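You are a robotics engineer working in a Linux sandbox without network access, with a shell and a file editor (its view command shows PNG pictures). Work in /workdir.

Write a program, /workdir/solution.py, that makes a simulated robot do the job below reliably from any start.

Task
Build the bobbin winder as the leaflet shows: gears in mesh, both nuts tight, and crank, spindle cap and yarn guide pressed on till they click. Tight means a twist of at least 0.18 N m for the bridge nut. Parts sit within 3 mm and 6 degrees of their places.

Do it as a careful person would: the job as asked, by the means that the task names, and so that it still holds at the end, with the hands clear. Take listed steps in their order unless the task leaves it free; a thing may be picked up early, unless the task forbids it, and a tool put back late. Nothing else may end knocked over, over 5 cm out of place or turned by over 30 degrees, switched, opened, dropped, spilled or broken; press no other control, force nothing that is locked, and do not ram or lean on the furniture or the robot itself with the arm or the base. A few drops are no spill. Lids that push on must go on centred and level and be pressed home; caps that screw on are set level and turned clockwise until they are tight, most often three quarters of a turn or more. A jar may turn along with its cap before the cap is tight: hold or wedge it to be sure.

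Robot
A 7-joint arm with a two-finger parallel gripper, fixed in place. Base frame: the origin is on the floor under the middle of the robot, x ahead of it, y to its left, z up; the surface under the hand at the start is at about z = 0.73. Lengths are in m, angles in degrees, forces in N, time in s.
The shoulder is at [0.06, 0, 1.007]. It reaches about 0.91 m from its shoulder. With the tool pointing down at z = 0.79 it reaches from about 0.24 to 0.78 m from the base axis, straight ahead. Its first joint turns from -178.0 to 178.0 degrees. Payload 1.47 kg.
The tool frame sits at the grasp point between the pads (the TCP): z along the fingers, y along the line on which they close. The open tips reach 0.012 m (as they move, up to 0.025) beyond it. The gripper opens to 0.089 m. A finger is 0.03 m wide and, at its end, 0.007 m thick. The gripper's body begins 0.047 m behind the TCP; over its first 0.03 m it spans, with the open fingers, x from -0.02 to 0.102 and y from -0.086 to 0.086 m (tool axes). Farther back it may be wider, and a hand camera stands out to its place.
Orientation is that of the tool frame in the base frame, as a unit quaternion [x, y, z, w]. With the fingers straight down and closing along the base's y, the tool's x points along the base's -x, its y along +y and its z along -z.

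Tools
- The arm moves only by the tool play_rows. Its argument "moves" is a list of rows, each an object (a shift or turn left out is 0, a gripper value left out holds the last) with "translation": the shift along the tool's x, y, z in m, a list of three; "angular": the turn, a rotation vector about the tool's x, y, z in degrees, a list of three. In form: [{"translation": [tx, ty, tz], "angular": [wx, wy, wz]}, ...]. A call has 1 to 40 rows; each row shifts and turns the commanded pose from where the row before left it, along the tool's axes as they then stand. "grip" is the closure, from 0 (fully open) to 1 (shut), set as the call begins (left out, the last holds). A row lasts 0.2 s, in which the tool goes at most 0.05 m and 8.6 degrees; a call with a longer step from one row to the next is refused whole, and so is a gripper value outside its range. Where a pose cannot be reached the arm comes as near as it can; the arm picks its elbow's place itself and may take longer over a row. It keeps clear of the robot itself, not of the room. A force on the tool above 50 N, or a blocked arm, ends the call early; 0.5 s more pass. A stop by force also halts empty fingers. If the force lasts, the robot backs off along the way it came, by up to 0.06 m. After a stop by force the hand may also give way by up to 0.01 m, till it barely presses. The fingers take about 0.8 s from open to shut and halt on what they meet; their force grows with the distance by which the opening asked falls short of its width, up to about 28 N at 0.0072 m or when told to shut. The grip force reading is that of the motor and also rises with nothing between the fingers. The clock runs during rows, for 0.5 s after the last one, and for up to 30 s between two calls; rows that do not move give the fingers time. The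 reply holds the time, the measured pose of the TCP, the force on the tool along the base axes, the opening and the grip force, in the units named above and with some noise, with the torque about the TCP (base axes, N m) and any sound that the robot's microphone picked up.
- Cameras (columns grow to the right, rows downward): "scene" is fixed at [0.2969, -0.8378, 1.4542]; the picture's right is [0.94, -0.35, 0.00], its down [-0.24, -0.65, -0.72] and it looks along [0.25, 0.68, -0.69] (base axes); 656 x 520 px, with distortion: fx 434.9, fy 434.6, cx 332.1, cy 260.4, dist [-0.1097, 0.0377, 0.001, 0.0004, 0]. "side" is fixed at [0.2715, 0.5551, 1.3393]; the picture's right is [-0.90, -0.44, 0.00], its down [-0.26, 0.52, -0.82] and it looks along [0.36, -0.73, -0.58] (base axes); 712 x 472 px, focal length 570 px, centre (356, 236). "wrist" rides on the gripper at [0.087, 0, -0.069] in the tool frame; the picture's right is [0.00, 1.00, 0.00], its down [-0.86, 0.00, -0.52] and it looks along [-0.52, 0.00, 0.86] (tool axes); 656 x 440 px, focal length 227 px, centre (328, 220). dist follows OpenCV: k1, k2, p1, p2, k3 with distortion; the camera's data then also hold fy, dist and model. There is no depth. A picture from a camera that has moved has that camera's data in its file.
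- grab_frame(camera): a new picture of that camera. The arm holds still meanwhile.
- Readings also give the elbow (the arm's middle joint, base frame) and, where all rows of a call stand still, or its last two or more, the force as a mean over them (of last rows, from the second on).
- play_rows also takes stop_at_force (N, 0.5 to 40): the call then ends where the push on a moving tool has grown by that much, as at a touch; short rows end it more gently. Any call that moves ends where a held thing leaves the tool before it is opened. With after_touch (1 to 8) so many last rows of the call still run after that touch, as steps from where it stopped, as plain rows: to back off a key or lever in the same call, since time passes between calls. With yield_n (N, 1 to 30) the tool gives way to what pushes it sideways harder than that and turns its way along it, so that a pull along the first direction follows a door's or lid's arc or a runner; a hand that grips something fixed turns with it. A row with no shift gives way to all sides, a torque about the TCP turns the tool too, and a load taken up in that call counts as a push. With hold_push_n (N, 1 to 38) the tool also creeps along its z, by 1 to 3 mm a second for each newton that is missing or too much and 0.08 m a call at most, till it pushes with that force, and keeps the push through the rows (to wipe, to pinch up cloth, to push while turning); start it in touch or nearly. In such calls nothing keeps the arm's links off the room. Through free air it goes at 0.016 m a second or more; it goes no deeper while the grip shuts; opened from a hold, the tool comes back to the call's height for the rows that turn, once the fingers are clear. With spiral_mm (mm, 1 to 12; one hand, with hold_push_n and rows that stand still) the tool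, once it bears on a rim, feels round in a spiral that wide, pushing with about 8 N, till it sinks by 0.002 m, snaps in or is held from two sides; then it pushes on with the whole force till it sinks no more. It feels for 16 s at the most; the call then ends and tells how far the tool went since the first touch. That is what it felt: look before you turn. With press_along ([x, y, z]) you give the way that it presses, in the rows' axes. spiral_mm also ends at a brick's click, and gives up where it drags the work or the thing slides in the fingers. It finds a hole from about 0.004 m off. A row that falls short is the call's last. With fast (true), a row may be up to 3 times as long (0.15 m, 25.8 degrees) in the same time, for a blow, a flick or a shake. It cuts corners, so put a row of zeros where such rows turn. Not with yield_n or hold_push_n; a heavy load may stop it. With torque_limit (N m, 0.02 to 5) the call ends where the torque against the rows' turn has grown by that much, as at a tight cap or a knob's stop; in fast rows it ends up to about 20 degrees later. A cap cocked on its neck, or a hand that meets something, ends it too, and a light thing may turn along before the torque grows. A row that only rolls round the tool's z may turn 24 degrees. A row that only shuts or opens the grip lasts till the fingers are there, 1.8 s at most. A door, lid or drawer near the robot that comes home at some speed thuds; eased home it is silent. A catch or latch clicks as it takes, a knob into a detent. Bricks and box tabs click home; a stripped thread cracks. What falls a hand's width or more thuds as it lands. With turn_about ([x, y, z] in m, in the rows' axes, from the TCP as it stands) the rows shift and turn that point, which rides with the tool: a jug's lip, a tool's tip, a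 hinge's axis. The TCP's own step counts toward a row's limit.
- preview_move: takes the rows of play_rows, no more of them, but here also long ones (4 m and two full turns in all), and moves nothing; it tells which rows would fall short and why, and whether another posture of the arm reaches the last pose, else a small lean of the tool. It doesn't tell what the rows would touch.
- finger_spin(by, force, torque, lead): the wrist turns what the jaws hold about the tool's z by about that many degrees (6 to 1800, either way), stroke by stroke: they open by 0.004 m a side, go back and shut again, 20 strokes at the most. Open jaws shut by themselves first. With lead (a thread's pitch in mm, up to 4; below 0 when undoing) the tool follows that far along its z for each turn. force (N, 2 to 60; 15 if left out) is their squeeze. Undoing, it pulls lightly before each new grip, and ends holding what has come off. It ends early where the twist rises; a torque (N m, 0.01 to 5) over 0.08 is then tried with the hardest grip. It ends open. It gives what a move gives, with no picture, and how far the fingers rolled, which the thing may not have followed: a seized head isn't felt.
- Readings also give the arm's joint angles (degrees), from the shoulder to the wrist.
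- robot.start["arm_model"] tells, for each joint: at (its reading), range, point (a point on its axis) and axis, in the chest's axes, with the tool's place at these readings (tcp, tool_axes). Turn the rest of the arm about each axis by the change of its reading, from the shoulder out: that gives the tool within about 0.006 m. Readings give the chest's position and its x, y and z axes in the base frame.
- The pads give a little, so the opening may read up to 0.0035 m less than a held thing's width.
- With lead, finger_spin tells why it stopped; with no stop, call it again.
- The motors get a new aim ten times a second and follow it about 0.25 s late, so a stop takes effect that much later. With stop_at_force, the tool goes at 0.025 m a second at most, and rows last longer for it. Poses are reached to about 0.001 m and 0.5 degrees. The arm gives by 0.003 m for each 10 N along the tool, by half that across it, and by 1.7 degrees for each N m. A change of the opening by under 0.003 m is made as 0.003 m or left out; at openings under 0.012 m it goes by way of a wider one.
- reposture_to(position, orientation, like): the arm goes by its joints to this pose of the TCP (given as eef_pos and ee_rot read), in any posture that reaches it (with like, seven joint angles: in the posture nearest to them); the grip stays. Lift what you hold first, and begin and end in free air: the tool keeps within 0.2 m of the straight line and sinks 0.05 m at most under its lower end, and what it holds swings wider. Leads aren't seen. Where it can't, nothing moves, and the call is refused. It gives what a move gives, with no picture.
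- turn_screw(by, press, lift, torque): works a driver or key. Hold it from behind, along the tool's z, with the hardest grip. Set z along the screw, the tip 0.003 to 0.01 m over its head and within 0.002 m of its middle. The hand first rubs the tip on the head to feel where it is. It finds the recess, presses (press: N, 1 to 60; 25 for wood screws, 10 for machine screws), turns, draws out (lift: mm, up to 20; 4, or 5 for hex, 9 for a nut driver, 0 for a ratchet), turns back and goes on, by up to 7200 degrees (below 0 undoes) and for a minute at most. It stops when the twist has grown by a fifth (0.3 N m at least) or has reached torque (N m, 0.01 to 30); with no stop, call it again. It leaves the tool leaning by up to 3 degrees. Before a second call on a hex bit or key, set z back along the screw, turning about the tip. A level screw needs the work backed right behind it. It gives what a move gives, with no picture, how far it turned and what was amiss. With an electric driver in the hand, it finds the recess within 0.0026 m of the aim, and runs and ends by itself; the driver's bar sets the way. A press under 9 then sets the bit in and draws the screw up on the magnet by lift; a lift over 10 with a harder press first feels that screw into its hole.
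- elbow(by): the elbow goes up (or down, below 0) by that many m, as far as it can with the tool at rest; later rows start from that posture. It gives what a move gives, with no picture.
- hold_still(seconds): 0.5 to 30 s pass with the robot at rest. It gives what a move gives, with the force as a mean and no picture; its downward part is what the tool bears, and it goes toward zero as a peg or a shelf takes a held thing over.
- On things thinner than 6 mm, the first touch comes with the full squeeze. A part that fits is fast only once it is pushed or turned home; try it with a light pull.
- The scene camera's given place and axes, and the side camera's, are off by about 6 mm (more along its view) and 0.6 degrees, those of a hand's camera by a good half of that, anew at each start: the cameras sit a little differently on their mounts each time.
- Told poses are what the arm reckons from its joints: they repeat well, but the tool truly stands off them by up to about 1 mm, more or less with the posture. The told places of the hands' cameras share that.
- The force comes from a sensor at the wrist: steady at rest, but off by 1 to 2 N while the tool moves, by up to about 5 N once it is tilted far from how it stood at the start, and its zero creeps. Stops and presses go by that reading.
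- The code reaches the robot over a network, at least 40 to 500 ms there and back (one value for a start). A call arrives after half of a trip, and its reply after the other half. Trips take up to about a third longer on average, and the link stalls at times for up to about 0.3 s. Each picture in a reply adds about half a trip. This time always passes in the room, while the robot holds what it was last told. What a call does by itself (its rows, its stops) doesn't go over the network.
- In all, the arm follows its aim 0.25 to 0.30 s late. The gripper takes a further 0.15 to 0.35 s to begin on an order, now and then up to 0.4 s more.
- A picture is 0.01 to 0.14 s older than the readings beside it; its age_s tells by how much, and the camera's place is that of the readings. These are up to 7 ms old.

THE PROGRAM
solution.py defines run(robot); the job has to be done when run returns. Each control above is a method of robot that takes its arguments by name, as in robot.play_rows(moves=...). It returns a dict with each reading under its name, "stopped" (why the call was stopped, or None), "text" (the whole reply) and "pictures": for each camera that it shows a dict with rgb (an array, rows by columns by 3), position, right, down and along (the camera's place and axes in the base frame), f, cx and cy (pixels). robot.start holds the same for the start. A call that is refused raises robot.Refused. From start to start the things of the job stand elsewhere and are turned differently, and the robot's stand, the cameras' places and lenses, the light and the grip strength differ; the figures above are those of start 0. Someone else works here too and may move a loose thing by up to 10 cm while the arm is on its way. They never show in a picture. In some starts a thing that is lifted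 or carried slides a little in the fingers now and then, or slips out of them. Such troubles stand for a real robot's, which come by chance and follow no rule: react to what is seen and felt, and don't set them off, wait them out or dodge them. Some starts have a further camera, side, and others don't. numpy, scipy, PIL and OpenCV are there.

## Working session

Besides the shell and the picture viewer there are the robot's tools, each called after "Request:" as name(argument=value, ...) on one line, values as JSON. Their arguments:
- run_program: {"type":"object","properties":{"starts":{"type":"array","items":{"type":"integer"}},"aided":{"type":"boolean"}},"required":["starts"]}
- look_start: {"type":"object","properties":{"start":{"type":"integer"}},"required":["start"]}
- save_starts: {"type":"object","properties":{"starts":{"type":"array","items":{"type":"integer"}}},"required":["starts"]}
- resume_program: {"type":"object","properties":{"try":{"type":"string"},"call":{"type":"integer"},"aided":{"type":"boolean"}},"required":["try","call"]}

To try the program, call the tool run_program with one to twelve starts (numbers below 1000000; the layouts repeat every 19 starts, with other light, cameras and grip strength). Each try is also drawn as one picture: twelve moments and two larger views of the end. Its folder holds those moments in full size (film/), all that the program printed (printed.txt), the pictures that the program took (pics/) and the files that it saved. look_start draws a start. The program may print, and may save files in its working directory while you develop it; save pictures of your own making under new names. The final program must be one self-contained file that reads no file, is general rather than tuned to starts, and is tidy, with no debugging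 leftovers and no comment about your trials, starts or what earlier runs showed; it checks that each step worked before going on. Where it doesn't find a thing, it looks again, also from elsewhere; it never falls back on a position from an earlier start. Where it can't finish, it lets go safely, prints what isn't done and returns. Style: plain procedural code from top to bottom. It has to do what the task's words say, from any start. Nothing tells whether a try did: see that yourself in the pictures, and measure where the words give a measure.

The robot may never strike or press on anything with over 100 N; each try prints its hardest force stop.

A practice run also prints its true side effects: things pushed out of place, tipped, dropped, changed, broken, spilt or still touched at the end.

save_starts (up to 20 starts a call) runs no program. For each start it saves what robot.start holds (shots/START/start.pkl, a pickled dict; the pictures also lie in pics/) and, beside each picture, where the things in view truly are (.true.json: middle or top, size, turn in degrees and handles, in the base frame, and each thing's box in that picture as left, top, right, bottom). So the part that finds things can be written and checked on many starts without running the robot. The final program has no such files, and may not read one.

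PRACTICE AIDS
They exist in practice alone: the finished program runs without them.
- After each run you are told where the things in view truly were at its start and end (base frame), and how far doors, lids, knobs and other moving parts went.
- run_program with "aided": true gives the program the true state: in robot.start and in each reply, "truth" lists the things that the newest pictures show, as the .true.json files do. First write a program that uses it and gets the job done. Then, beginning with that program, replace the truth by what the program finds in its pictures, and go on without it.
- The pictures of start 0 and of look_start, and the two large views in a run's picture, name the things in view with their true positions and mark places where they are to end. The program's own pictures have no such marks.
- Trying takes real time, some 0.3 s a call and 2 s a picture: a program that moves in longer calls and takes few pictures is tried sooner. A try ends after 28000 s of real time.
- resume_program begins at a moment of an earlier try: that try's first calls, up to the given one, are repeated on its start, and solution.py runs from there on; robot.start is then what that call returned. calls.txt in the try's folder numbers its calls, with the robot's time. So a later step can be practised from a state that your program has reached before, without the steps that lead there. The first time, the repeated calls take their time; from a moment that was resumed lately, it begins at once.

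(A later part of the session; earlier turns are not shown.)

```bash
cd /workdir && cat src/1_shapes.py
```

```text
"""Build the bobbin winder with the arm, by wrist camera and by touch.

Poses are 4 x 4 matrices. Lengths are in metres, save for the drawings of
the parts, which are in millimetres. Angles are in degrees.
"""
import cv2
import numpy as np
from numpy.linalg import inv, norm
from scipy import ndimage
from scipy.spatial import cKDTree
from scipy.spatial.transform import Rotation

MM = 0.001
TABLE = 0.73
UP = np.array([0.0, 0.0, 1.0])

# The robot, its last readings and what it has seen so far.
NOW = {}


# ---------------------------------------------------------------- geometry

def shift(x=0.0, y=0.0, z=0.0):
    pose = np.eye(4)
    pose[:3, 3] = x, y, z
    return pose


def spin(vector):
    """The turn by a rotation vector given in radians."""
    pose = np.eye(4)
    pose[:3, :3] = cv2.Rodrigues(np.array(vector, float))[0]
    return pose


def turn(axis, angle):
    return spin(np.eye(3)["xyz".index(axis)] * np.radians(angle))


def placed(pose, points):
    return points @ pose[:3, :3].T + pose[:3, 3]


def turned_about(point, rotation):
    return shift(*point) @ rotation @ shift(*-np.asarray(point))


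def rotation_vector(pose):
    return Rotation.from_matrix(pose[:3, :3]).as_rotvec()


def heading(vector):
    return np.degrees(np.arctan2(vector[1], vector[0]))


def angle_between(a, b):
    return np.degrees(np.arccos(np.clip(a @ b / norm(a) / norm(b), -1, 1)))


def wrapped(angle, period=360):
    return (angle + period / 2) % period - period / 2


def unit(vectors):
    return vectors / np.maximum(norm(vectors, axis=-1, keepdims=True), 1e-12)


def lattice(*axes):
    return np.stack(np.meshgrid(*axes, indexing="ij"), -1).reshape(-1, len(axes))


def spaced(low, high, step):
    """Middles of equal pieces, about step long, between low and high."""
    count = max(1, round(abs(high - low) / step))
    return low + (np.arange(count) + 0.5) * (high - low) / count


# ------------------------------------------------------ drawings of the kit

def lathe(colour, *profile, at=(0, 0)):
    """A round body along z, from the (z, radius) pairs of its profile."""
    return [dict(form="cone", colour=colour, at=np.array(at) * MM,
                 z=np.array([z0, z1]) * MM, r=np.array([r0, r1]) * MM)
            for (z0, r0), (z1, r1) in zip(profile, profile[1:]) if z1 > z0]


def slab(colour, x, y, z):
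    low, high = np.array([x, y, z]).T * MM
    return [dict(form="box", colour=colour, low=low, high=high)]


def bore(z, radius, at=(0, 0)):
    return [dict(form="bore", at=np.array(at) * MM, z=z * MM, r=radius * MM)]


def wheel(colour, z0, z1, count, root, tip):
    tooth = np.array([[root, -2.1, z1], [tip, -1, z1], [tip, 1, z1], [root, 2.1, z1]]) * MM
    teeth = [dict(form="tooth", corners=placed(turn("z", 360 * k / count), tooth))
             for k in range(count)]
    return lathe(colour, (z0, root), (z1, root)) + teeth


def washer(colour, height, radius, hole):
    return lathe(colour, (0, radius), (height, radius)) + bore(0, hole) + bore(height, hole)


def circle(at, z, radius, step):
    """Points round a level circle, and the outward direction at each."""
    angles = spaced(0, 2 * np.pi, step / max(radius, step))
    out = np.c_[np.cos(angles), np.sin(angles), 0 * angles]
    return np.r_[at, z] + radius * out, out


def line(a, b, step):
    """Points along a line, and its direction at each."""
    share = spaced(0, 1, step / norm(b - a))[:, None]
    return a + share * (b - a), np.tile(unit(b - a), (len(share), 1))


def sharp_edges(piece, step):
    if piece["form"] == "tooth":
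        return [line(a, b, 2.5 * MM) for a, b in zip(piece["corners"], piece["corners"][1:])]
    if piece["form"] == "box":
        corners = lattice(*zip(piece["low"], piece["high"]))
        return [line(a, b, step) for a in corners for b in corners
                if (a < b).sum() == 1 and (a == b).sum() == 2]
    rims = [circle(piece["at"], z, r, min(step, r / 2))
            for z, r in zip(np.atleast_1d(piece["z"]), np.atleast_1d(piece["r"]))]
    return [(points, np.cross(UP, out)) for points, out in rims]


def skin_of(piece, step):
    """Patches of points on a solid piece, each with its normals."""
    if piece["form"] == "box":
        patches = []
        for axis, (side, sign) in [(k, s) for k in range(3) for s in (("low", -1), ("high", 1))]:
            spans = [spaced(a, b, step) for a, b in zip(piece["low"], piece["high"])]
            spans[axis] = [piece[side][axis]]
            points = lattice(*spans)
            patches.append((points, np.tile(sign * np.eye(3)[axis], (len(points), 1))))
        return patches
    patches = [circle(piece["at"], z, np.interp(z, piece["z"], piece["r"]), step)
               for z in spaced(*piece["z"], step)]
    for z, radius, sign in zip(piece["z"], piece["r"], (-1, 1)):
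        for r in spaced(0, radius, step):
            points = circle(piece["at"], z, r, step)[0]
            patches.append((points, np.tile(sign * UP, (len(points), 1))))
    return patches


def blocked(solids, points, eye, slack=0.2 * MM):
    """Which points the solids hide from the eye."""
    length = norm(eye - points, axis=1)
    ray = (eye - points) / length[:, None]
    ray[np.abs(ray) < 1e-9] = 1e-9
    hidden = np.zeros(len(points), bool)
    for solid in solids:
        if solid["form"] == "box":
            a, b = (solid["low"] + slack - points) / ray, (solid["high"] - slack - points) / ray
            hidden |= (np.minimum(a, b).max(1).clip(0)
                       < np.minimum(np.maximum(a, b).min(1), length))
            continue
        a, b = [(z - points[:, 2]) / ray[:, 2] for z in solid["z"]]
        first, last = np.minimum(a, b).clip(slack), np.minimum(np.maximum(a, b), length)
        taper = (solid["r"][1] - solid["r"][0]) / (solid["z"][1] - solid["z"][0])
        off = points[:, :2] - solid["at"]
        radius = solid["r"][0] - slack + taper * (points[:, 2] - solid["z"][0])
        square = (ray[:, :2] ** 2).sum(1) - (taper * ray[:, 2]) ** 2
        linear = (off * ray[:, :2]).sum(1) - radius * taper * ray[:, 2]
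        nearest = np.clip(-linear / np.where(np.abs(square) < 1e-9, 1e-9, square), first, last)
        inside = np.min([square * t * t + 2 * linear * t for t in (first, last, nearest)], 0)
        hidden |= (first < last) & (inside + (off ** 2).sum(1) < radius ** 2)
    return hidden


def drawing(pieces, rests=(np.eye(4),), period=0, step=2.5 * MM):
    """Edges, skin and resting poses of a part. After a turn by period about
    its z it looks the same; period 0 stands for a round part."""
    solids = [piece for piece in pieces if piece["form"] in ("cone", "box")]
    for solid in solids:
        solid["outline"] = np.vstack([points for points, _ in sharp_edges(solid, 3 * step)])
    edges = [edge for piece in pieces for edge in sharp_edges(piece, step * 0.6)]
    patches = [(points, normals, np.full(len(points), solid["colour"]))
               for solid in solids for points, normals in skin_of(solid, step)]
    skin, normals, colours = [np.concatenate(column) for column in zip(*patches)]
    bare = ~blocked(solids, skin + 0.3 * MM * normals, skin + 0.6 * MM * normals, 1e-5)
    for hole in [piece for piece in pieces if piece["form"] == "bore"]:
        bare &= norm(skin - np.r_[hole["at"], hole["z"]], axis=1) > hole["r"] + MM
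    rim, tangents = [np.concatenate(column) for column in zip(*edges)]
    hull = np.vstack([rim, skin[bare]])
    low, high = hull.min(0), hull.max(0)
    middle = np.r_[(low + high)[:2] / 2 if period == 360 else (0, 0), (low + high)[2] / 2]
    lying = []
    for rest in rests:
        centre = placed(rest, middle)
        lying.append(shift(-centre[0], -centre[1], -placed(rest, hull)[:, 2].min()) @ rest)
    return dict(solids=solids, rim=rim, tangents=tangents, skin=skin[bare],
                normals=normals[bare], colours=colours[bare], hull=hull, middle=middle,
                size=norm(hull - middle, axis=1).max(), height=high[2], rests=lying,
                period=period, step=step)


# Places on the base plate, whose y runs from the tension post to the far stud.
FAR_STUD, LARGE_PIN, DOUBLE_PIN, SPINDLE_PIN, NEAR_STUD = [
    (0, y) for y in (135, 72, 12, -40.5, -82)]
SOCKET, POST = (28, -130), (-28, -130)

UPRIGHT, UPSIDE_DOWN, ON_SIDE = np.eye(4), turn("y", 180), turn("y", 90)

KIT = {
    "base": drawing(
        slab("green", (-52, 52), (-155, 155), (0, 10))
        + [piece for at in (LARGE_PIN, DOUBLE_PIN, SPINDLE_PIN)
           for piece in lathe("steel", (10, 2.5), (40, 2.5), at=at)]
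        + [piece for at in (FAR_STUD, NEAR_STUD)
           for piece in lathe("steel", (10, 2.5), (55, 2.5), (55, 3), (71.5, 3), at=at)]
        + lathe("green", (10, 11), (25.5, 11), at=SOCKET) + bore(25.5, 4, SOCKET)
        + lathe("green", (10, 10.5), (40, 10.5), at=POST)
        + lathe("steel", (40, 3), (61.5, 3), at=POST),
        period=360, step=5 * MM),
    "leaflet": drawing(
        slab("paper", (-0.5, 0.5), (-210, 210), (0, 297)),
        [turn("y", 28.4)], period=360, step=8 * MM),
    "bridge": drawing(
        slab("beech", (-18, 18), (-122, 122), (0, 10))
        + [piece for z in (0, 10)
           for y, r in ((108.5, 3.5), (45.5, 9.9), (-67, 9.9), (-108.5, 3.5))
           for piece in bore(z, r, (0, y))],
        period=360, step=4 * MM),
    "large gear": drawing(
        wheel("red", 13, 22.4, 36, 41.8, 46.8) + lathe("red", (0, 8.5), (13, 8.5))
        + lathe("red", (22.4, 8.5), (66, 8.5)) + lathe("steel", (66, 5), (74.5, 5), (77, 3.8)),
        [UPRIGHT, turn("y", 127)], period=10, step=3 * MM),
    "double gear": drawing(
        wheel("white", 0, 10, 30, 34.4, 39.5) + wheel("white", 10, 24, 12, 12, 16.5)
        + lathe("white", (24, 9), (37, 9)) + bore(0, 3) + bore(37, 3),
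        [UPRIGHT, turn("y", 138)], period=60, step=3 * MM),
    "spindle gear": drawing(
        wheel("brass", 0, 10, 12, 12, 16.5) + lathe("brass", (10, 8.6), (52, 8.6))
        + lathe("steel", (52, 3.9), (131, 3.9), (131, 2.5), (141, 2.5)),
        [UPRIGHT, turn("y", 96)], period=30),
    "crank": drawing(
        lathe("black", (0, 12), (16, 12)) + bore(0, 5.2)
        + slab("black", (10, 51), (-6.4, 6.4), (0, 7))
        + lathe("brown", (7, 6.4), (17.4, 9.3), (34.2, 9.3), (40, 5.5), at=(44.3, 0)),
        [turn("y", 4.3) @ turn("x", 90), turn("y", 4.3) @ turn("x", -90), UPRIGHT], period=360),
    "yarn guide": drawing(
        lathe("steel", (0, 2.5), (12, 2.5))
        + lathe("white", (12, 8), (44, 8), (51, 4.3), (62, 9), (66, 4.6)),
        [turn("y", 89)]),
    "bobbin": drawing(
        lathe("birch", (0, 20), (4, 20), (4, 7.5), (62, 7.5), (62, 20), (66, 20))
        + bore(0, 4.2) + bore(66, 4.2), [UPRIGHT, ON_SIDE]),
    "spacer": drawing(washer("black", 38, 9, 3), [UPRIGHT, ON_SIDE]),
    "drive collar": drawing(washer("orange", 12, 15, 4), [UPRIGHT, ON_SIDE]),
    "tension disc": drawing(washer("steel", 9, 16, 3.3)),
    "nut": drawing(washer("steel", 12, 13, 3), [UPRIGHT, ON_SIDE]),
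    "tension weight": drawing(
        lathe("brown", (0, 12), (16, 12), (18, 10)) + bore(0, 3.2) + bore(18, 3.2),
        [UPRIGHT, ON_SIDE]),
    "spindle cap": drawing(
        lathe("blue", (0, 11), (14, 11), (18, 7)) + bore(0, 2.7), [UPRIGHT, ON_SIDE]),
}


def thing_at(name, pose):
    return dict(KIT[name], name=name, pose=pose, fitted=False)


def middle_of(thing):
    return placed(thing["pose"], thing["middle"])


# ---------------------------------------------------------------- the hand

WIDEST = 0.0889


def fingertip(opening):
    """How far the fingertips stand beyond the TCP."""
    return np.sqrt(0.055 ** 2 - (0.035465 - (WIDEST - opening) / 2) ** 2) - 0.030039


def hand_boxes(opening):
    """The hand as boxes in the tool frame: rows of x0, x1, y0, y1, z0, z1."""
    tip, half = fingertip(opening), opening / 2
    boxes = []
    for x, y0, y1, z0, z1 in ((0.015, half, half + 0.007, tip - 0.042, tip),
                              (0.011, half, half + 0.0125, tip - 0.042, tip - 0.006),
                              (0.014, half, half + 0.022, tip - 0.055, tip - 0.04),
                              (0.013, half, max(half + 0.042, 0.05), -0.078, tip - 0.052)):
        boxes += [(-x, x, y0, y1, z0, z1), (-x, x, -y1, -y0, z0, z1)]
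    return np.array(boxes + [(-0.027, 0.027, -0.05, 0.05, -0.10, -0.047),
                             (-0.038, 0.038, -0.05, 0.05, -0.29, -0.10),
                             (-0.056, -0.03, -0.018, 0.018, -0.13, -0.092),
                             (0.073, 0.11, -0.016, 0.016, -0.11, -0.072),
                             (0.03, 0.08, -0.01, 0.01, -0.135, -0.09)])


def corners_of(boxes):
    return boxes[:, lattice([0, 1], [2, 3], [4, 5])]
```

```bash
cd /workdir && cat src/2_vision.py src/3_search.py
```

```text
# ---------------------------------------------------------------- pictures

def prepared(picture, hand, opening):
    """A wrist picture with the hand's pose, its gradients and its log colours."""
    told = np.eye(4)
    told[:3] = np.array([picture[key] for key in ("right", "down", "along", "position")]).T
    smooth = cv2.GaussianBlur(picture["rgb"].astype(np.float32), (0, 0), 0.6)
    red, green, blue = np.log(smooth + 8).transpose(2, 0, 1)
    return dict(told=told, hand=hand, opening=opening, f=picture["f"],
                centre=np.array([picture["cx"], picture["cy"]]) - 0.5,
                across=cv2.Scharr(smooth, -1, 1, 0) / 32, down=cv2.Scharr(smooth, -1, 0, 1) / 32,
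                tones=np.dstack([(red + green + blue) / 3, red - green + 0.42 * (blue - green),
                                 blue - green]))


def camera_of(view):
    return view["told"] @ NOW["mount"]


def pixels_of(view, points):
    local = placed(inv(camera_of(view)), points)
    return local[..., :2] / np.maximum(local[..., 2:], 1e-3) * view["f"] + view["centre"]


def sampled(image, pixels):
    """The image read at these pixels; 0 outside it."""
    flat = pixels.reshape(-1, 2).clip(-9, 9999).astype(np.float32)
    grid = np.vstack([flat, np.zeros((512 - len(flat) % 512, 2), np.float32)])
    values = cv2.remap(image, grid.reshape(-1, 512, 2), None, cv2.INTER_LINEAR)
    return values.reshape(len(grid), -1)[:len(flat)].reshape(pixels.shape[:-1] + image.shape[2:])


def blot_out(image, view, points):
    outline = pixels_of(view, points).clip(-9999, 9999).round().astype(np.int32)
    cv2.fillConvexPoly(image, cv2.convexHull(outline), 0)


def free_of_hand(view):
    """1 where the picture shows something else than the hand."""
    if view.get("masked with") is not NOW["mount"]:
        free = np.zeros(view["tones"].shape[:2], np.float32)
        free[3:-3, 3:-3] = 1
        boxes = hand_boxes(view["opening"])[:9] + MM * np.array([-1, 1] * 3)
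        for corners in corners_of(boxes):
            blot_out(free, view, placed(view["hand"], corners))
        view["free"], view["masked with"] = free, NOW["mount"]
    return view["free"]


def unexplained(view, margin):
    """1 where the picture shows neither the hand nor a known thing."""
    free = np.ones(view["tones"].shape[:2], np.float32)
    for thing in NOW["things"]:
        for solid in thing["solids"]:
            blot_out(free, view, placed(thing["pose"], solid["outline"]))
    return cv2.erode(free, np.ones((2 * margin + 1,) * 2)) * free_of_hand(view)


def in_sight(thing, view, points):
    """Which points of a thing the camera sees, past the hand and all known things."""
    eye = camera_of(view)[:3, 3]
    world = placed(thing["pose"], points)
    seen = sampled(free_of_hand(view), pixels_of(view, world)) > 0.9
    way = middle_of(thing) - eye
    for other in [thing] + [other for other in NOW["things"] if other is not thing]:
        off = middle_of(other) - eye
        near = norm(off - way * np.clip(off @ way / (way @ way), 0, 1))
        if near < other["size"] + thing["size"] and seen.any():
            back = inv(other["pose"])
            seen[seen] = ~blocked(other["solids"], placed(back, world[seen]), placed(back, eye))
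    return seen


def edges_in(thing, view):
    """The visible edge points of a thing, their pixels and their normals in the picture."""
    eye = placed(inv(thing["pose"]), camera_of(view)[:3, 3])
    edges = [(thing["rim"], thing["tangents"])]
    for cone in [solid for solid in thing["solids"] if solid["form"] == "cone"]:
        off, z, r = eye[:2] - cone["at"], cone["z"], cone["r"]
        cosine = (r[0] + (r[1] - r[0]) * (eye[2] - z[0]) / (z[1] - z[0])) / max(norm(off), MM)
        for side in (-1, 1) if abs(cosine) < 0.95 else ():
            angle = np.arctan2(off[1], off[0]) + side * np.arccos(cosine)
            ends = np.c_[cone["at"] + r[:, None] * [np.cos(angle), np.sin(angle)], z]
            edges.append(line(*ends, min(thing["step"] * 0.6, 2 * MM)))
    points, tangents = [np.concatenate(column) for column in zip(*edges)]
    seen = in_sight(thing, view, points)
    points, ahead = [placed(thing["pose"], p[seen]) for p in (points, points + 1e-4 * tangents)]
    pixels = pixels_of(view, points)
    along = unit(pixels_of(view, ahead) - pixels)
    return points, pixels, np.c_[-along[:, 1], along[:, 0]]


def nearest_edges(view, pixels, normals, reach):
    """How far along each normal the picture has an edge, and how clear it is (0 to 1)."""
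    offsets = np.arange(-reach - 1, reach + 1.01, 0.5)
    spots = pixels[:, None] + offsets[:, None] * normals[:, None]
    across, down = sampled(view["across"], spots), sampled(view["down"], spots)
    nx, ny = normals.T[:, :, None, None]
    slope = norm(across * nx + down * ny, axis=2)
    askew = norm(across * ny - down * nx, axis=2)
    inner = slope[:, 2:-2]
    peak = (inner >= slope[:, 1:-3]) & (inner >= slope[:, 3:-1])
    best = np.argmax(inner * peak * np.exp(-0.5 * (offsets[2:-2] / reach) ** 2), 1)
    rows = np.arange(len(pixels))
    before, top, after = [slope[rows, best + k] for k in (0, 2, 4)]
    fine = np.clip(0.5 * (before - after) / np.minimum(before - 2 * top + after, -1e-3), -0.5, 0.5)
    clear = peak[rows, best] * top ** 2 / (top ** 2 + 64 + 2 * askew[rows, best + 2] ** 2)
    return offsets[best + 2] + fine, clear


def fit(thing, views, play, reaches=(4, 3, 2, 1.5), axes=np.eye(3), mount_play=np.zeros(6)):
    """Move a thing till its edges lie on those in the pictures. play tells how far it may
    be off along the axes (mm) and about them (degrees); mount_play, the same for the camera."""
    spread = np.r_[play, mount_play] * np.tile(np.repeat([MM, np.radians(1)], 3), 2)
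    moved = np.zeros(12)
    for reach in reaches:
        pivot, rows, misses, weights = middle_of(thing), [], [], []
        for view in views:
            points, pixels, normals = edges_in(thing, view)
            if len(points) < 12:
                continue
            miss, clear = nearest_edges(view, pixels, normals, reach)
            camera = camera_of(view)
            local = placed(inv(camera), points)
            inward = -(normals * local[:, :2]).sum(1) / local[:, 2]
            pull = np.c_[normals, inward] * view["f"] / local[:, 2:]
            push = pull @ camera[:3, :3].T
            rows.append(np.c_[push @ axes, np.cross(points - pivot, push) @ axes,
                              -pull, -np.cross(local, pull)] * spread)
            misses.append(miss)
            weights.append(clear * min(1, 80 / len(points)) / 0.5 ** 2)
        if not rows:
            return
        rows, misses, weights = [np.concatenate(column) for column in (rows, misses, weights)]
        step = np.zeros(12)
        for scale in (1, 0.5, 0.33, 0.33):
            trust = weights / (1 + ((misses - rows @ step) / (scale * reach)) ** 2)
            step = np.linalg.solve((rows.T * trust) @ rows + np.eye(12),
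                                   (rows.T * trust) @ misses - moved)
        moved += step
        step = step * spread
        thing["pose"] = (shift(*axes @ step[:3]) @ turned_about(pivot, spin(axes @ step[3:6]))
                         @ thing["pose"])
        if np.any(mount_play):
            NOW["mount"] = NOW["mount"] @ shift(*step[6:9]) @ spin(step[9:])


# ---------------------------------------------------------- finding things

# Ranges of lightness, redness and blueness, as logarithms against the table's wood.
COLOURS = {
    "wood": ((-0.55, 0.45), (-0.04, 0.05), (-0.14, 0.22)),
    "beech": ((0.05, 0.9), (-0.04, 0.06), (-0.2, 0.14)),
    "birch": ((-0.4, 0.7), (-0.12, -0.025), (-0.05, 0.23)),
    "black": ((-3, -0.22), (-0.1, 0.08), (0.08, 0.55)),
    "blue": ((-1.6, 0.4), (-0.4, 0.1), (0.52, 1.4)),
    "brass": ((-2, 0.45), (-0.6, -0.02), (-2.5, -0.22)),
    "brown": ((-2, -0.28), (0.07, 0.28), (-0.35, 0.3)),
    "green": ((-1.6, 0.3), (-0.7, -0.16), (0.08, 0.45)),
    "orange": ((-1.1, 0.2), (0.11, 0.33), (-0.55, -0.04)),
    "red": ((-1.8, 0.35), (0.33, 1.3), (-0.05, 0.5)),
    "steel": ((-0.45, 1), (-0.11, 0.06), (0.2, 0.55)),
    "white": ((-0.15, 1), (-0.14, 0.02), (0.22, 0.5)),
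    "paper": ((-0.15, 1), (-0.14, 0.04), (0.2, 0.55)),
}
SOFTNESS = np.array([0.08, 0.012, 0.025], np.float32)
CELL = 3 * MM
WORK_AREA = np.array([[0.2, -0.84], [1.05, 0.84]])
ON_TABLE = (3, 3, 0, 0, 0, 4)


def likeness(tones, colour):
    """How well tones suit a colour, from 0 to 1."""
    low, high = (np.array(COLOURS[colour]).T + NOW["wood"]).astype(np.float32)
    inside = np.minimum(tones - low, high - tones) / SOFTNESS
    return (0.5 + 0.5 * np.tanh(inside / 2)).prod(-1)


def busyness(view):
    """Over 1 where the picture has an edge, under 1 where it is as calm as the wood's grain."""
    slope = np.sqrt((view["across"] ** 2 + view["down"] ** 2).sum(2))
    return cv2.dilate(slope, np.ones((3, 3))) / float(0.07 * np.exp(NOW["wood"][0]))


def from_above(view, image, area, height):
    """An image of the view, cast on a level plane and laid out in cells (x by y)."""
    lens = np.array([[view["f"], 0, view["centre"][0]], [0, view["f"], view["centre"][1]],
                     [0, 0, 1]])
    cells = np.array([[0, CELL, area[0, 0]], [CELL, 0, area[0, 1]], [0, 0, TABLE + height],
                      [0, 0, 1]])
    mapping = lens @ inv(camera_of(view))[:3] @ cells
    rows, columns = np.round((area[1] - area[0]) / CELL).astype(int)
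    cast = cv2.warpPerspective(image, mapping, (columns, rows),
                               flags=cv2.INTER_LINEAR | cv2.WARP_INVERSE_MAP)
    depth = mapping[2, 0] * np.arange(columns) + mapping[2, 1] * np.arange(rows)[:, None]
    cast[depth + mapping[2, 2] < 0.05] = 0
    return cast


def cells_of(points):
    """Index of these points in maps of the work area."""
    cells = np.round((points[..., :2] - WORK_AREA[0]) / CELL).astype(int)
    return tuple(cells.clip(0, np.array(NOW["table"].shape) - 1).T)


def map_table(views):
    """Learn the colour of the table, which fills the room ahead, and how far it goes."""
    points = lattice(spaced(0.35, 0.75, 0.01), spaced(-0.4, 0.4, 0.01), [TABLE])
    tones = [sampled(view["tones"], pixels)[sampled(free_of_hand(view), pixels) > 0.9]
             for view in views for pixels in [pixels_of(view, points)]]
    NOW["wood"] = np.median(np.vstack(tones), 0)
    votes = sum(from_above(view, (likeness(view["tones"], "wood") - 0.55) * free_of_hand(view),
                           WORK_AREA, 0) for view in views)
    patches = ndimage.label(ndimage.binary_opening(votes > 0.05, iterations=7))[0]
    wooden = patches == 1 + np.argmax(np.bincount(patches.ravel())[1:])
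    table = np.zeros(wooden.shape, np.uint8)
    cv2.fillConvexPoly(table, cv2.convexHull(cv2.findNonZero(wooden.astype(np.uint8))), 1)
    NOW["table"] = ndimage.distance_transform_edt(np.pad(table, 1))[1:-1, 1:-1] * CELL


def close_off(leaflet):
    """No part lies under the leaflet: its stand is there."""
    under = np.zeros(NOW["table"].shape, bool)
    under[cells_of(placed(leaflet["pose"], leaflet["hull"]))] = True
    NOW["table"] = np.minimum(NOW["table"], ndimage.distance_transform_edt(~under) * CELL)


def map_clutter(views):
    """Points of whatever else stands on the table: the columns that hide it in every view."""
    images = []
    for view in views:
        free = unexplained(view, 5)
        bare = (likeness(view["tones"], "wood") > 0.25) & (busyness(view) < 1)
        images.append(np.dstack([free * bare, free * ~bare]))
    standing, points = NOW["table"] > 0.02, [np.zeros((0, 3))]
    for height in np.arange(0.004, 0.13, 0.006):
        bare, hidden = sum(from_above(view, image, WORK_AREA, height)
                           for view, image in zip(views, images)).transpose(2, 0, 1)
        standing &= (bare < 0.5) & (hidden > 1.5)
        cells = np.argwhere(standing)
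        points.append(np.c_[WORK_AREA[0] + cells * CELL, np.full(len(cells), TABLE + height)])
    NOW["clutter"] = np.vstack(points)


def probes_of(kind, rest):
    """Points on a resting part with their colours, points on its edges, and points round it."""
    shuffle = np.random.default_rng(0).permutation
    above = placed(inv(rest), UP)
    facing = kind["normals"] @ rest[2, :3]
    covered = blocked(kind["solids"], kind["skin"] + 0.3 * MM * kind["normals"], above)
    inner = np.r_[shuffle(np.flatnonzero(~covered & (facing > 0.3)))[:40],
                  shuffle(np.flatnonzero(np.abs(facing) < 0.3))[:20]]
    skin = placed(rest, (kind["skin"] - 1.5 * MM * kind["normals"])[inner])
    rim = placed(rest, shuffle(kind["rim"][~blocked(kind["solids"], kind["rim"], above)])[:40])
    hull = placed(rest, kind["hull"])
    foot = hull[hull[:, 2] < 25 * MM]
    ring = lattice(*[spaced(foot[:, k].min() - 0.01, foot[:, k].max() + 0.01, 2 * MM)
                     for k in (0, 1)], [0.0])
    distance = cKDTree(foot[:, :2]).query(ring[:, :2])[0]
    ring = ring[(distance > 4.5 * MM) & (distance < 7 * MM)]
    ring = ring[~blocked(kind["solids"], placed(inv(rest), ring), above)]
    return skin, kind["colours"][inner], rim, shuffle(ring)[:40]


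def likely_poses(name, views, area, rests, count):
    """The poses on the table at which the views' colours and edges suit a part best."""
    kind, layers, found = KIT[name], {}, []
    border = int(kind["size"] / CELL) + 6
    wider = area + np.array([[-1], [1]]) * border * CELL
    masks = [unexplained(view, 2) for view in views]
    looks = {colour: [likeness(view["tones"], colour) for view in views]
             for colour in {"wood", *kind["colours"]}}
    looks["edge"] = [np.tanh(0.5 * busyness(view) ** 2) for view in views]
    images = {look: [cv2.merge([(image - 0.5) * mask, mask]) for image, mask in zip(shown, masks)]
              for look, shown in looks.items()}

    def layer(look, height):
        key = look, round(height / (2 * CELL))
        if key not in layers:
            total = sum(from_above(view, image, wider, key[1] * 2 * CELL)
                        for view, image in zip(views, images[look]))
            layers[key] = total[..., 0] / (total[..., 1] + 0.3)
        return layers[key]

    def gathered(maps, points, yaws):
        rows, columns = np.array(maps[0].shape) - 2 * border
        totals = np.zeros((len(yaws), rows, columns), np.float32)
        for total, yaw in zip(totals, yaws):
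            offsets = (placed(turn("z", yaw), points)[:, :2] / CELL).round().astype(int) + border
            for image, (i, j) in zip(maps, offsets):
                total += image[i:i + rows, j:j + columns]
        return totals / len(maps)

    step = np.clip(np.degrees(2 * CELL / kind["size"]), 3, 15)
    sectors = [spaced(start, start + 90, step) for start in range(0, 360, 90)]
    for rest in rests:
        skin, colours, rim, ring = probes_of(kind, rest)
        around = 0.4 * layer("wood", 0) - 0.6 * np.max([layer(c, 0) for c in set(colours)], 0)
        for yaws in [[0]] if kind["period"] < 360 and abs(rest[2, 2]) > 0.99 else sectors:
            inside = gathered([layer(c, z) for c, z in zip(colours, skin[:, 2])], skin, yaws)
            outline = (gathered([layer("edge", z) for z in rim[:, 2]], rim, yaws) / 2
                       + gathered([around] * len(ring), ring, yaws))
            scores = inside + np.minimum(outline, 2 * inside + 0.3)
            best = scores.max(0)
            for i, j in np.argwhere((best == ndimage.maximum_filter(best, 9)) & (best > 0.1)):
                place = np.r_[area[0] + CELL * np.array([i, j]), TABLE]
                if NOW["table"][cells_of(place)] > 0.015:
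                    yaw = yaws[np.argmax(scores[:, i, j])]
                    found.append((best[i, j], shift(*place) @ turn("z", yaw) @ rest))
    return [pose for _, pose in sorted(found, key=lambda entry: -entry[0])[:count]]


def edge_support(thing, view):
    """The share of a thing's edges that a picture bears out, and how many it could show."""
    _, pixels, normals = edges_in(thing, view)
    if len(pixels) < 12:
        return 0.0, 0
    miss, clear = nearest_edges(view, pixels, normals, 2)
    return np.mean(clear * np.exp(-0.5 * miss ** 2)), len(pixels)


def rating(thing, views):
    """How well the pictures bear a thing out by its edges and colours, from 0 to 1."""
    marks, weights = [0.0], [1e-9]
    for view in views:
        support, count = edge_support(thing, view)
        eye = placed(inv(thing["pose"]), camera_of(view)[:3, 3])
        facing = (unit(eye - thing["skin"]) * thing["normals"]).sum(1)
        front = np.flatnonzero(facing > 0.3)
        front = front[::1 + len(front) // 150]
        front = front[in_sight(thing, view, (thing["skin"] + 0.3 * MM * thing["normals"])[front])]
        if count and len(front):
            tones = sampled(view["tones"], pixels_of(view, placed(thing["pose"],
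                                                                  thing["skin"][front])))
            suits = np.zeros(len(front))
            for colour in set(thing["colours"][front]):
                suits += likeness(tones, colour) * (thing["colours"][front] == colour)
            marks.append(np.sqrt(support * np.average(suits, weights=facing[front])))
            weights.append(count)
    shown = sum(share_shown(thing, view) for view in views)
    return np.average(marks, weights=weights) * min(1, shown / 0.8)


def share_shown(thing, view):
    return sampled(free_of_hand(view), pixels_of(view, placed(thing["pose"], thing["hull"]))).mean()


def best_views(thing, views, count=3):
    """The views that show most of a thing, and from nearest by."""
    def worth(view):
        return share_shown(thing, view) ** 2 / norm(camera_of(view)[:3, 3] - middle_of(thing))
    return [view for view in sorted(views, key=worth)[::-1][:count] if worth(view) > 0.2]


def snap_to_edges(thing, views, poses, offsets):
    """Give a thing that one of the poses, moved by one of the offsets, with most edges under it."""
    marks = np.zeros((len(poses), len(offsets)))
    for mark, pose in zip(marks, poses):
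        thing["pose"] = pose
        for view in views:
            points, _, normals = edges_in(thing, view)
            every = slice(None, None, 1 + len(points) // 250)
            pixels = pixels_of(view, points[every] + offsets[:, None])
            slope = norm(sampled(view["across"], pixels) * normals[every, :1]
                         + sampled(view["down"], pixels) * normals[every, 1:], axis=-1)
            mark += (slope / (slope + 15)).sum(1) / (slope.shape[1] + 10)
    pose, offset = np.unravel_index(np.argmax(marks), marks.shape)
    thing["pose"] = shift(*offsets[offset]) @ poses[pose]


def settle(thing, views, play=ON_TABLE, within=6 * MM):
    """Fit a thing whose place is roughly known; a gear's teeth may stand anyhow."""
    spins = np.arange(0, thing["period"], 2.5) if 0 < thing["period"] < 360 else [0]
    span = np.linspace(-within, within, 11)
    snap_to_edges(thing, views[:2], [thing["pose"] @ turn("z", angle) for angle in spins],
                  lattice(span, span, [0]))
    fit(thing, views, play, (3, 2, 1.5, 1.5))


def overlap(a, b):
    """Whether two things would stand in each other's place."""
    if norm(middle_of(a) - middle_of(b)) > a["size"] + b["size"]:
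        return False
    small, big = [placed(thing["pose"], thing["skin"])
                  for thing in sorted((a, b), key=lambda thing: thing["size"])]
    return np.mean(cKDTree(big).query(small)[0] < 3 * MM) > 0.4


def search(name, views, area=WORK_AREA, rests=None, count=10):
    """The likeliest place of a part that isn't among the known things yet, or None."""
    found = []
    for pose in likely_poses(name, views, area, rests or KIT[name]["rests"], count):
        thing = thing_at(name, pose)
        shown = best_views(thing, views)
        fit(thing, shown, ON_TABLE, (4, 3))
        if rating(thing, shown) > 0.2 and not any(overlap(thing, known) for known in NOW["things"]):
            settle(thing, shown)
            found.append(dict(thing, rating=rating(thing, shown)))
    NOW['dbg'] = found
    best = max(found, key=lambda thing: thing["rating"], default=None)
    return best if best and best["rating"] > 0.38 else None
```

```bash
cd /workdir && cat src/4_motion.py
```

```text
# ------------------------------------------------------------------ the arm

STILL = {"translation": [0, 0, 0], "angular": [0, 0, 0]}
POINTING_DOWN = turn("x", 180)


class Setback(Exception):
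    """A step didn't work, and has to be begun afresh."""


def learn_arm(start):
    model = start["arm_model"]
    chest = shift(*start["chest position"])
    chest[:3, :3] = np.array(start["chest axes"]).T
    tool = shift(*model["tcp"])
    tool[:3, :3] = Rotation.from_matrix(np.array(model["tool_axes"]).T).as_matrix()
    NOW["arm"] = dict(at=np.array(model["at"]), range=np.array(model["range"]), tool=chest @ tool,
                      points=placed(chest, np.array(model["point"])),
                      axes=unit(np.array(model["axis"]) @ chest[:3, :3].T))
    NOW["shoulder"] = NOW["arm"]["points"][0]


def arm_at(joints):
    """The tool's pose at these joint angles, and a point and the direction of each joint's axis."""
    arm, pose, points, axes = NOW["arm"], np.eye(4), [], []
    for point, axis, angle in zip(arm["points"], arm["axes"], np.radians(joints - arm["at"])):
        points.append(placed(pose, point))
        axes.append(pose[:3, :3] @ axis)
        swing = spin(axis * angle)
        swing[:3, 3] = point - swing[:3, :3] @ point
        pose = pose @ swing
    return pose @ arm["tool"], np.array(points), np.array(axes)


def bearing_of(point):
    return heading(point - NOW["shoulder"])


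def posture_for(pose):
    """Joint angles with the elbow straight up that reach a pose, or None."""
    bearing = bearing_of(placed(pose, -0.2 * UP))
    roll = np.clip(wrapped(bearing - heading(pose[:, 0])), -165, 165)
    joints = np.array([bearing, 20, 0, 110, 0, 50, roll])
    low, high = NOW["arm"]["range"].T + [[5], [-5]]
    low[3] = 30
    for _ in range(25):
        reached, points, axes = arm_at(joints)
        miss = np.r_[pose[:3, 3] - reached[:3, 3], 0.3 * rotation_vector(pose @ inv(reached))]
        if norm(miss) < 0.3 * MM:
            return joints
        effect = np.vstack([np.cross(axes, reached[:3, 3] - points).T, 0.3 * axes.T])
        effect[:, 2] = 0
        step = effect.T @ np.linalg.solve(effect @ effect.T + 3e-5 * np.eye(6), miss)
        joints = np.clip(joints + np.degrees(step * min(1, 0.4 / np.abs(step).max())), low, high)
    return None


def hand_pose(point, azimuth, tilt=0):
    """The fingers lean by tilt toward the azimuth, and the camera is on that side."""
    return shift(*point) @ turn("z", azimuth) @ turn("y", -tilt) @ POINTING_DOWN


def between(start, goal, share):
    step = spin(share * rotation_vector(inv(start) @ goal))
    return shift(*share * (goal[:3, 3] - start[:3, 3])) @ start @ step


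# ---------------------------------------------------------- keeping clear

def gather_obstacles(without=None):
    """Collect the points to keep clear of, each with the slack that its doubt allows."""
    things = [thing for thing in NOW["things"] if thing is not without and thing is not NOW["held"]]
    sure = [placed(thing["pose"], thing["hull"]) for thing in things]
    for thing in [thing for thing in things if thing["name"] == "leaflet"]:
        rim = placed(thing["pose"], thing["rim"])
        sure += [rim - share * (rim[:, 2:] - TABLE) * UP for share in spaced(0, 1, 0.1)]
    sure = np.vstack(sure + [NOW["bumps"]])
    points = np.vstack([sure, NOW["clutter"]])
    slack = np.r_[np.zeros(len(sure)), np.where(NOW["clutter"][:, 2] < TABLE + 0.014, 8, 3) * MM]
    keep = np.unique(np.round(points / (3 * MM)).astype(int) @ [1, 1 << 12, 1 << 24], True)[1]
    NOW["obstacles"], NOW["slack"] = points[keep], slack[keep]
    NOW["tree"] = cKDTree(NOW["obstacles"])


def gaps_to_hand(local, opening):
    """Distances of points in the tool frame from the hand; below 0 inside it."""
    boxes = hand_boxes(opening)
    out = np.maximum(boxes[:, 0::2] - local[:, None], local[:, None] - boxes[:, 1::2])
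    return (norm(out.clip(0), axis=2) + out.max(2).clip(None, 0)).min(1)


def hand_clearance(pose, opening):
    local = placed(inv(pose), NOW["obstacles"])
    near = (np.abs(local - [0.027, 0, -0.13]) < [0.115, 0.12, 0.19]).all(1)
    return np.min(gaps_to_hand(local[near], opening) + NOW["slack"][near], initial=0.03)


def arm_clearance(joints):
    """How far the wrist and the forearm stay from the obstacles."""
    pose, points, axes = arm_at(joints)
    spine = np.vstack([line(points[5], points[5] - 0.3 * axes[4], 0.03)[0],
                       line(points[5], placed(pose, -0.24 * UP), 0.03)[0], points[5]])
    return NOW["tree"].query(spine, distance_upper_bound=0.1)[0].min() - 0.062


def lowest_point(pose, opening):
    return placed(pose, corners_of(hand_boxes(opening)))[..., 2].min() - TABLE


def load_clearance(pose, opening):
    """How far the hand and what it holds stay from the obstacles and the table."""
    gap = min(hand_clearance(pose, opening), lowest_point(pose, opening))
    if NOW["held"]:
        load = placed(pose @ NOW["held"]["in hand"], NOW["held"]["hull"][::5])
        gap = min(gap, load[:, 2].min() - TABLE,
                  NOW["tree"].query(load, distance_upper_bound=0.03)[0].min())
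    return gap


# ------------------------------------------------------------------ moving

def note(reply):
    """Keep the readings of a reply; a part that has left the fingers is a setback."""
    hand = shift(*reply["eef_pos"])
    hand[:3, :3] = Rotation.from_quat(reply["ee_rot"]).as_matrix()
    NOW.update(hand=hand, joints=np.array(reply["joint angles"]), opening=reply["opening"],
               twist=np.array(reply["wrist_torque"]) @ hand[:3, 2], stopped=reply.get("stopped"))
    sounds = [row for row in reply.get("text", "").splitlines() if row.startswith("heard")]
    NOW["clicked"] |= any("snap" in sound or "click" in sound for sound in sounds)
    thing = NOW["held"]
    if thing:
        thing["pose"] = hand @ thing["in hand"]
        if NOW["opening"] < 0.4 * thing["width"]:
            NOW["held"] = None
            lose(thing)
            raise Setback(f"the {thing['name']} slipped out of the fingers")


def lose(thing):
    """Forget where a thing is, but for where to begin looking for it."""
    NOW["things"] = [other for other in NOW["things"] if other is not thing]
    NOW["lost"].append((thing["name"], middle_of(thing)))


def play(rows, opening=None, **options):
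    if opening is not None:
        options["grip"] = float(np.clip(1 - opening / WIDEST, 0, 1))
    for first in range(0, len(rows), 40):
        note(NOW["robot"].play_rows(moves=rows[first:first + 40], **options))
        if NOW["stopped"]:
            break


def move(goal, step=0.04, pause=1, **options):
    """Take the tool straight from where it is measured to be to the goal."""
    way = inv(NOW["hand"]) @ goal
    count = int(max(norm(way[:3, 3]) / step, np.degrees(norm(rotation_vector(way))) / 7)) + 1
    poses = [between(np.eye(4), way, share) for share in np.linspace(0, 1, count + 1)]
    steps = [inv(a) @ b for a, b in zip(poses, poses[1:])]
    play([{"translation": row[:3, 3].tolist(), "angular": np.degrees(rotation_vector(row)).tolist()}
          for row in steps] + [STILL] * pause, **options)


def feel_way(goal, force=4, step=2.5 * MM):
    """Move slowly till the goal or a touch, and tell how far short of the goal that is."""
    way = unit(goal[:3, 3] - NOW["hand"][:3, 3])
    move(goal, step, 2, stop_at_force=force)
    return (goal[:3, 3] - NOW["hand"][:3, 3]) @ way


def set_opening(opening):
    play([STILL], opening)
    if not NOW["held"] and opening > 0 and abs(NOW["opening"] - opening) > 4 * MM:
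        play([STILL] * 4, opening)


def swing_to(pose, joints):
    try:
        note(NOW["robot"].reposture_to(
            position=pose[:3, 3].tolist(), like=joints.tolist(),
            orientation=Rotation.from_matrix(pose[:3, :3]).as_quat().tolist()))
    except NOW["robot"].Refused as refusal:
        raise Setback(f"the arm refused a move ({refusal})")
    if norm(NOW["hand"][:3, 3] - pose[:3, 3]) > 0.012:
        raise Setback(f"the arm stopped on its way ({NOW['stopped']})")


def raised(pose, height):
    """A pose taken up to this height, and in toward the shoulder as far as it has to be."""
    inward = unit((NOW["shoulder"] - pose[:3, 3]) * [1, 1, 0])
    for distance in (0, 0.015, 0.03, 0.06, -0.03, 0.1, -0.07):
        higher = shift(*inward * distance + UP * max(0, height - pose[2, 3])) @ pose
        joints = posture_for(higher)
        if joints is not None:
            return higher, joints
    return None, None


def travel(goal, opening=None):
    """Go up, over and down to the goal, as low as leaves room all the way."""
    gather_obstacles()
    start, width = NOW["hand"], max(NOW["opening"], opening or 0)
    at_ends = load_clearance(start, NOW["opening"]), load_clearance(goal, opening or width)
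    for rise in (0, 0.02, 0.045, 0.075, 0.11, 0.15, 0.2, 0.26):
        height = max(start[2, 3], goal[2, 3]) + rise
        (first, joints_up), (last, joints_over) = raised(start, height), raised(goal, height)
        if first is None or last is None:
            continue
        joints_up = joints_up if norm(first - start) > MM else NOW["joints"]
        shares = np.linspace(0, 1, 3 + int(np.abs(joints_over - joints_up).max() / 2.5))
        postures = [joints_up + share * (joints_over - joints_up) for share in shares]
        upright = [(start, first, NOW["opening"], at_ends[0]),
                   (goal, last, opening or width, at_ends[1])]
        if (all(arm_clearance(joints) > 0.005 and load_clearance(arm_at(joints)[0], width) > 0.02
                for joints in postures)
                and all(load_clearance(between(low, high, share), wide) > min(gap - MM, 3 * MM)
                        for low, high, wide, gap in upright for share in spaced(0, 1, 0.12))):
            break
    else:
        raise Setback("there is no free way for the arm")
    if norm(first - start) > MM:
        move(first, pause=0)
    if opening is not None:
        set_opening(opening)
    swing_to(last, joints_over)
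    move(goal, pause=2)


def look():
    picture = NOW["robot"].grab_frame(camera="wrist")["pictures"]["wrist"]
    return prepared(picture, NOW["hand"], NOW["opening"])
```

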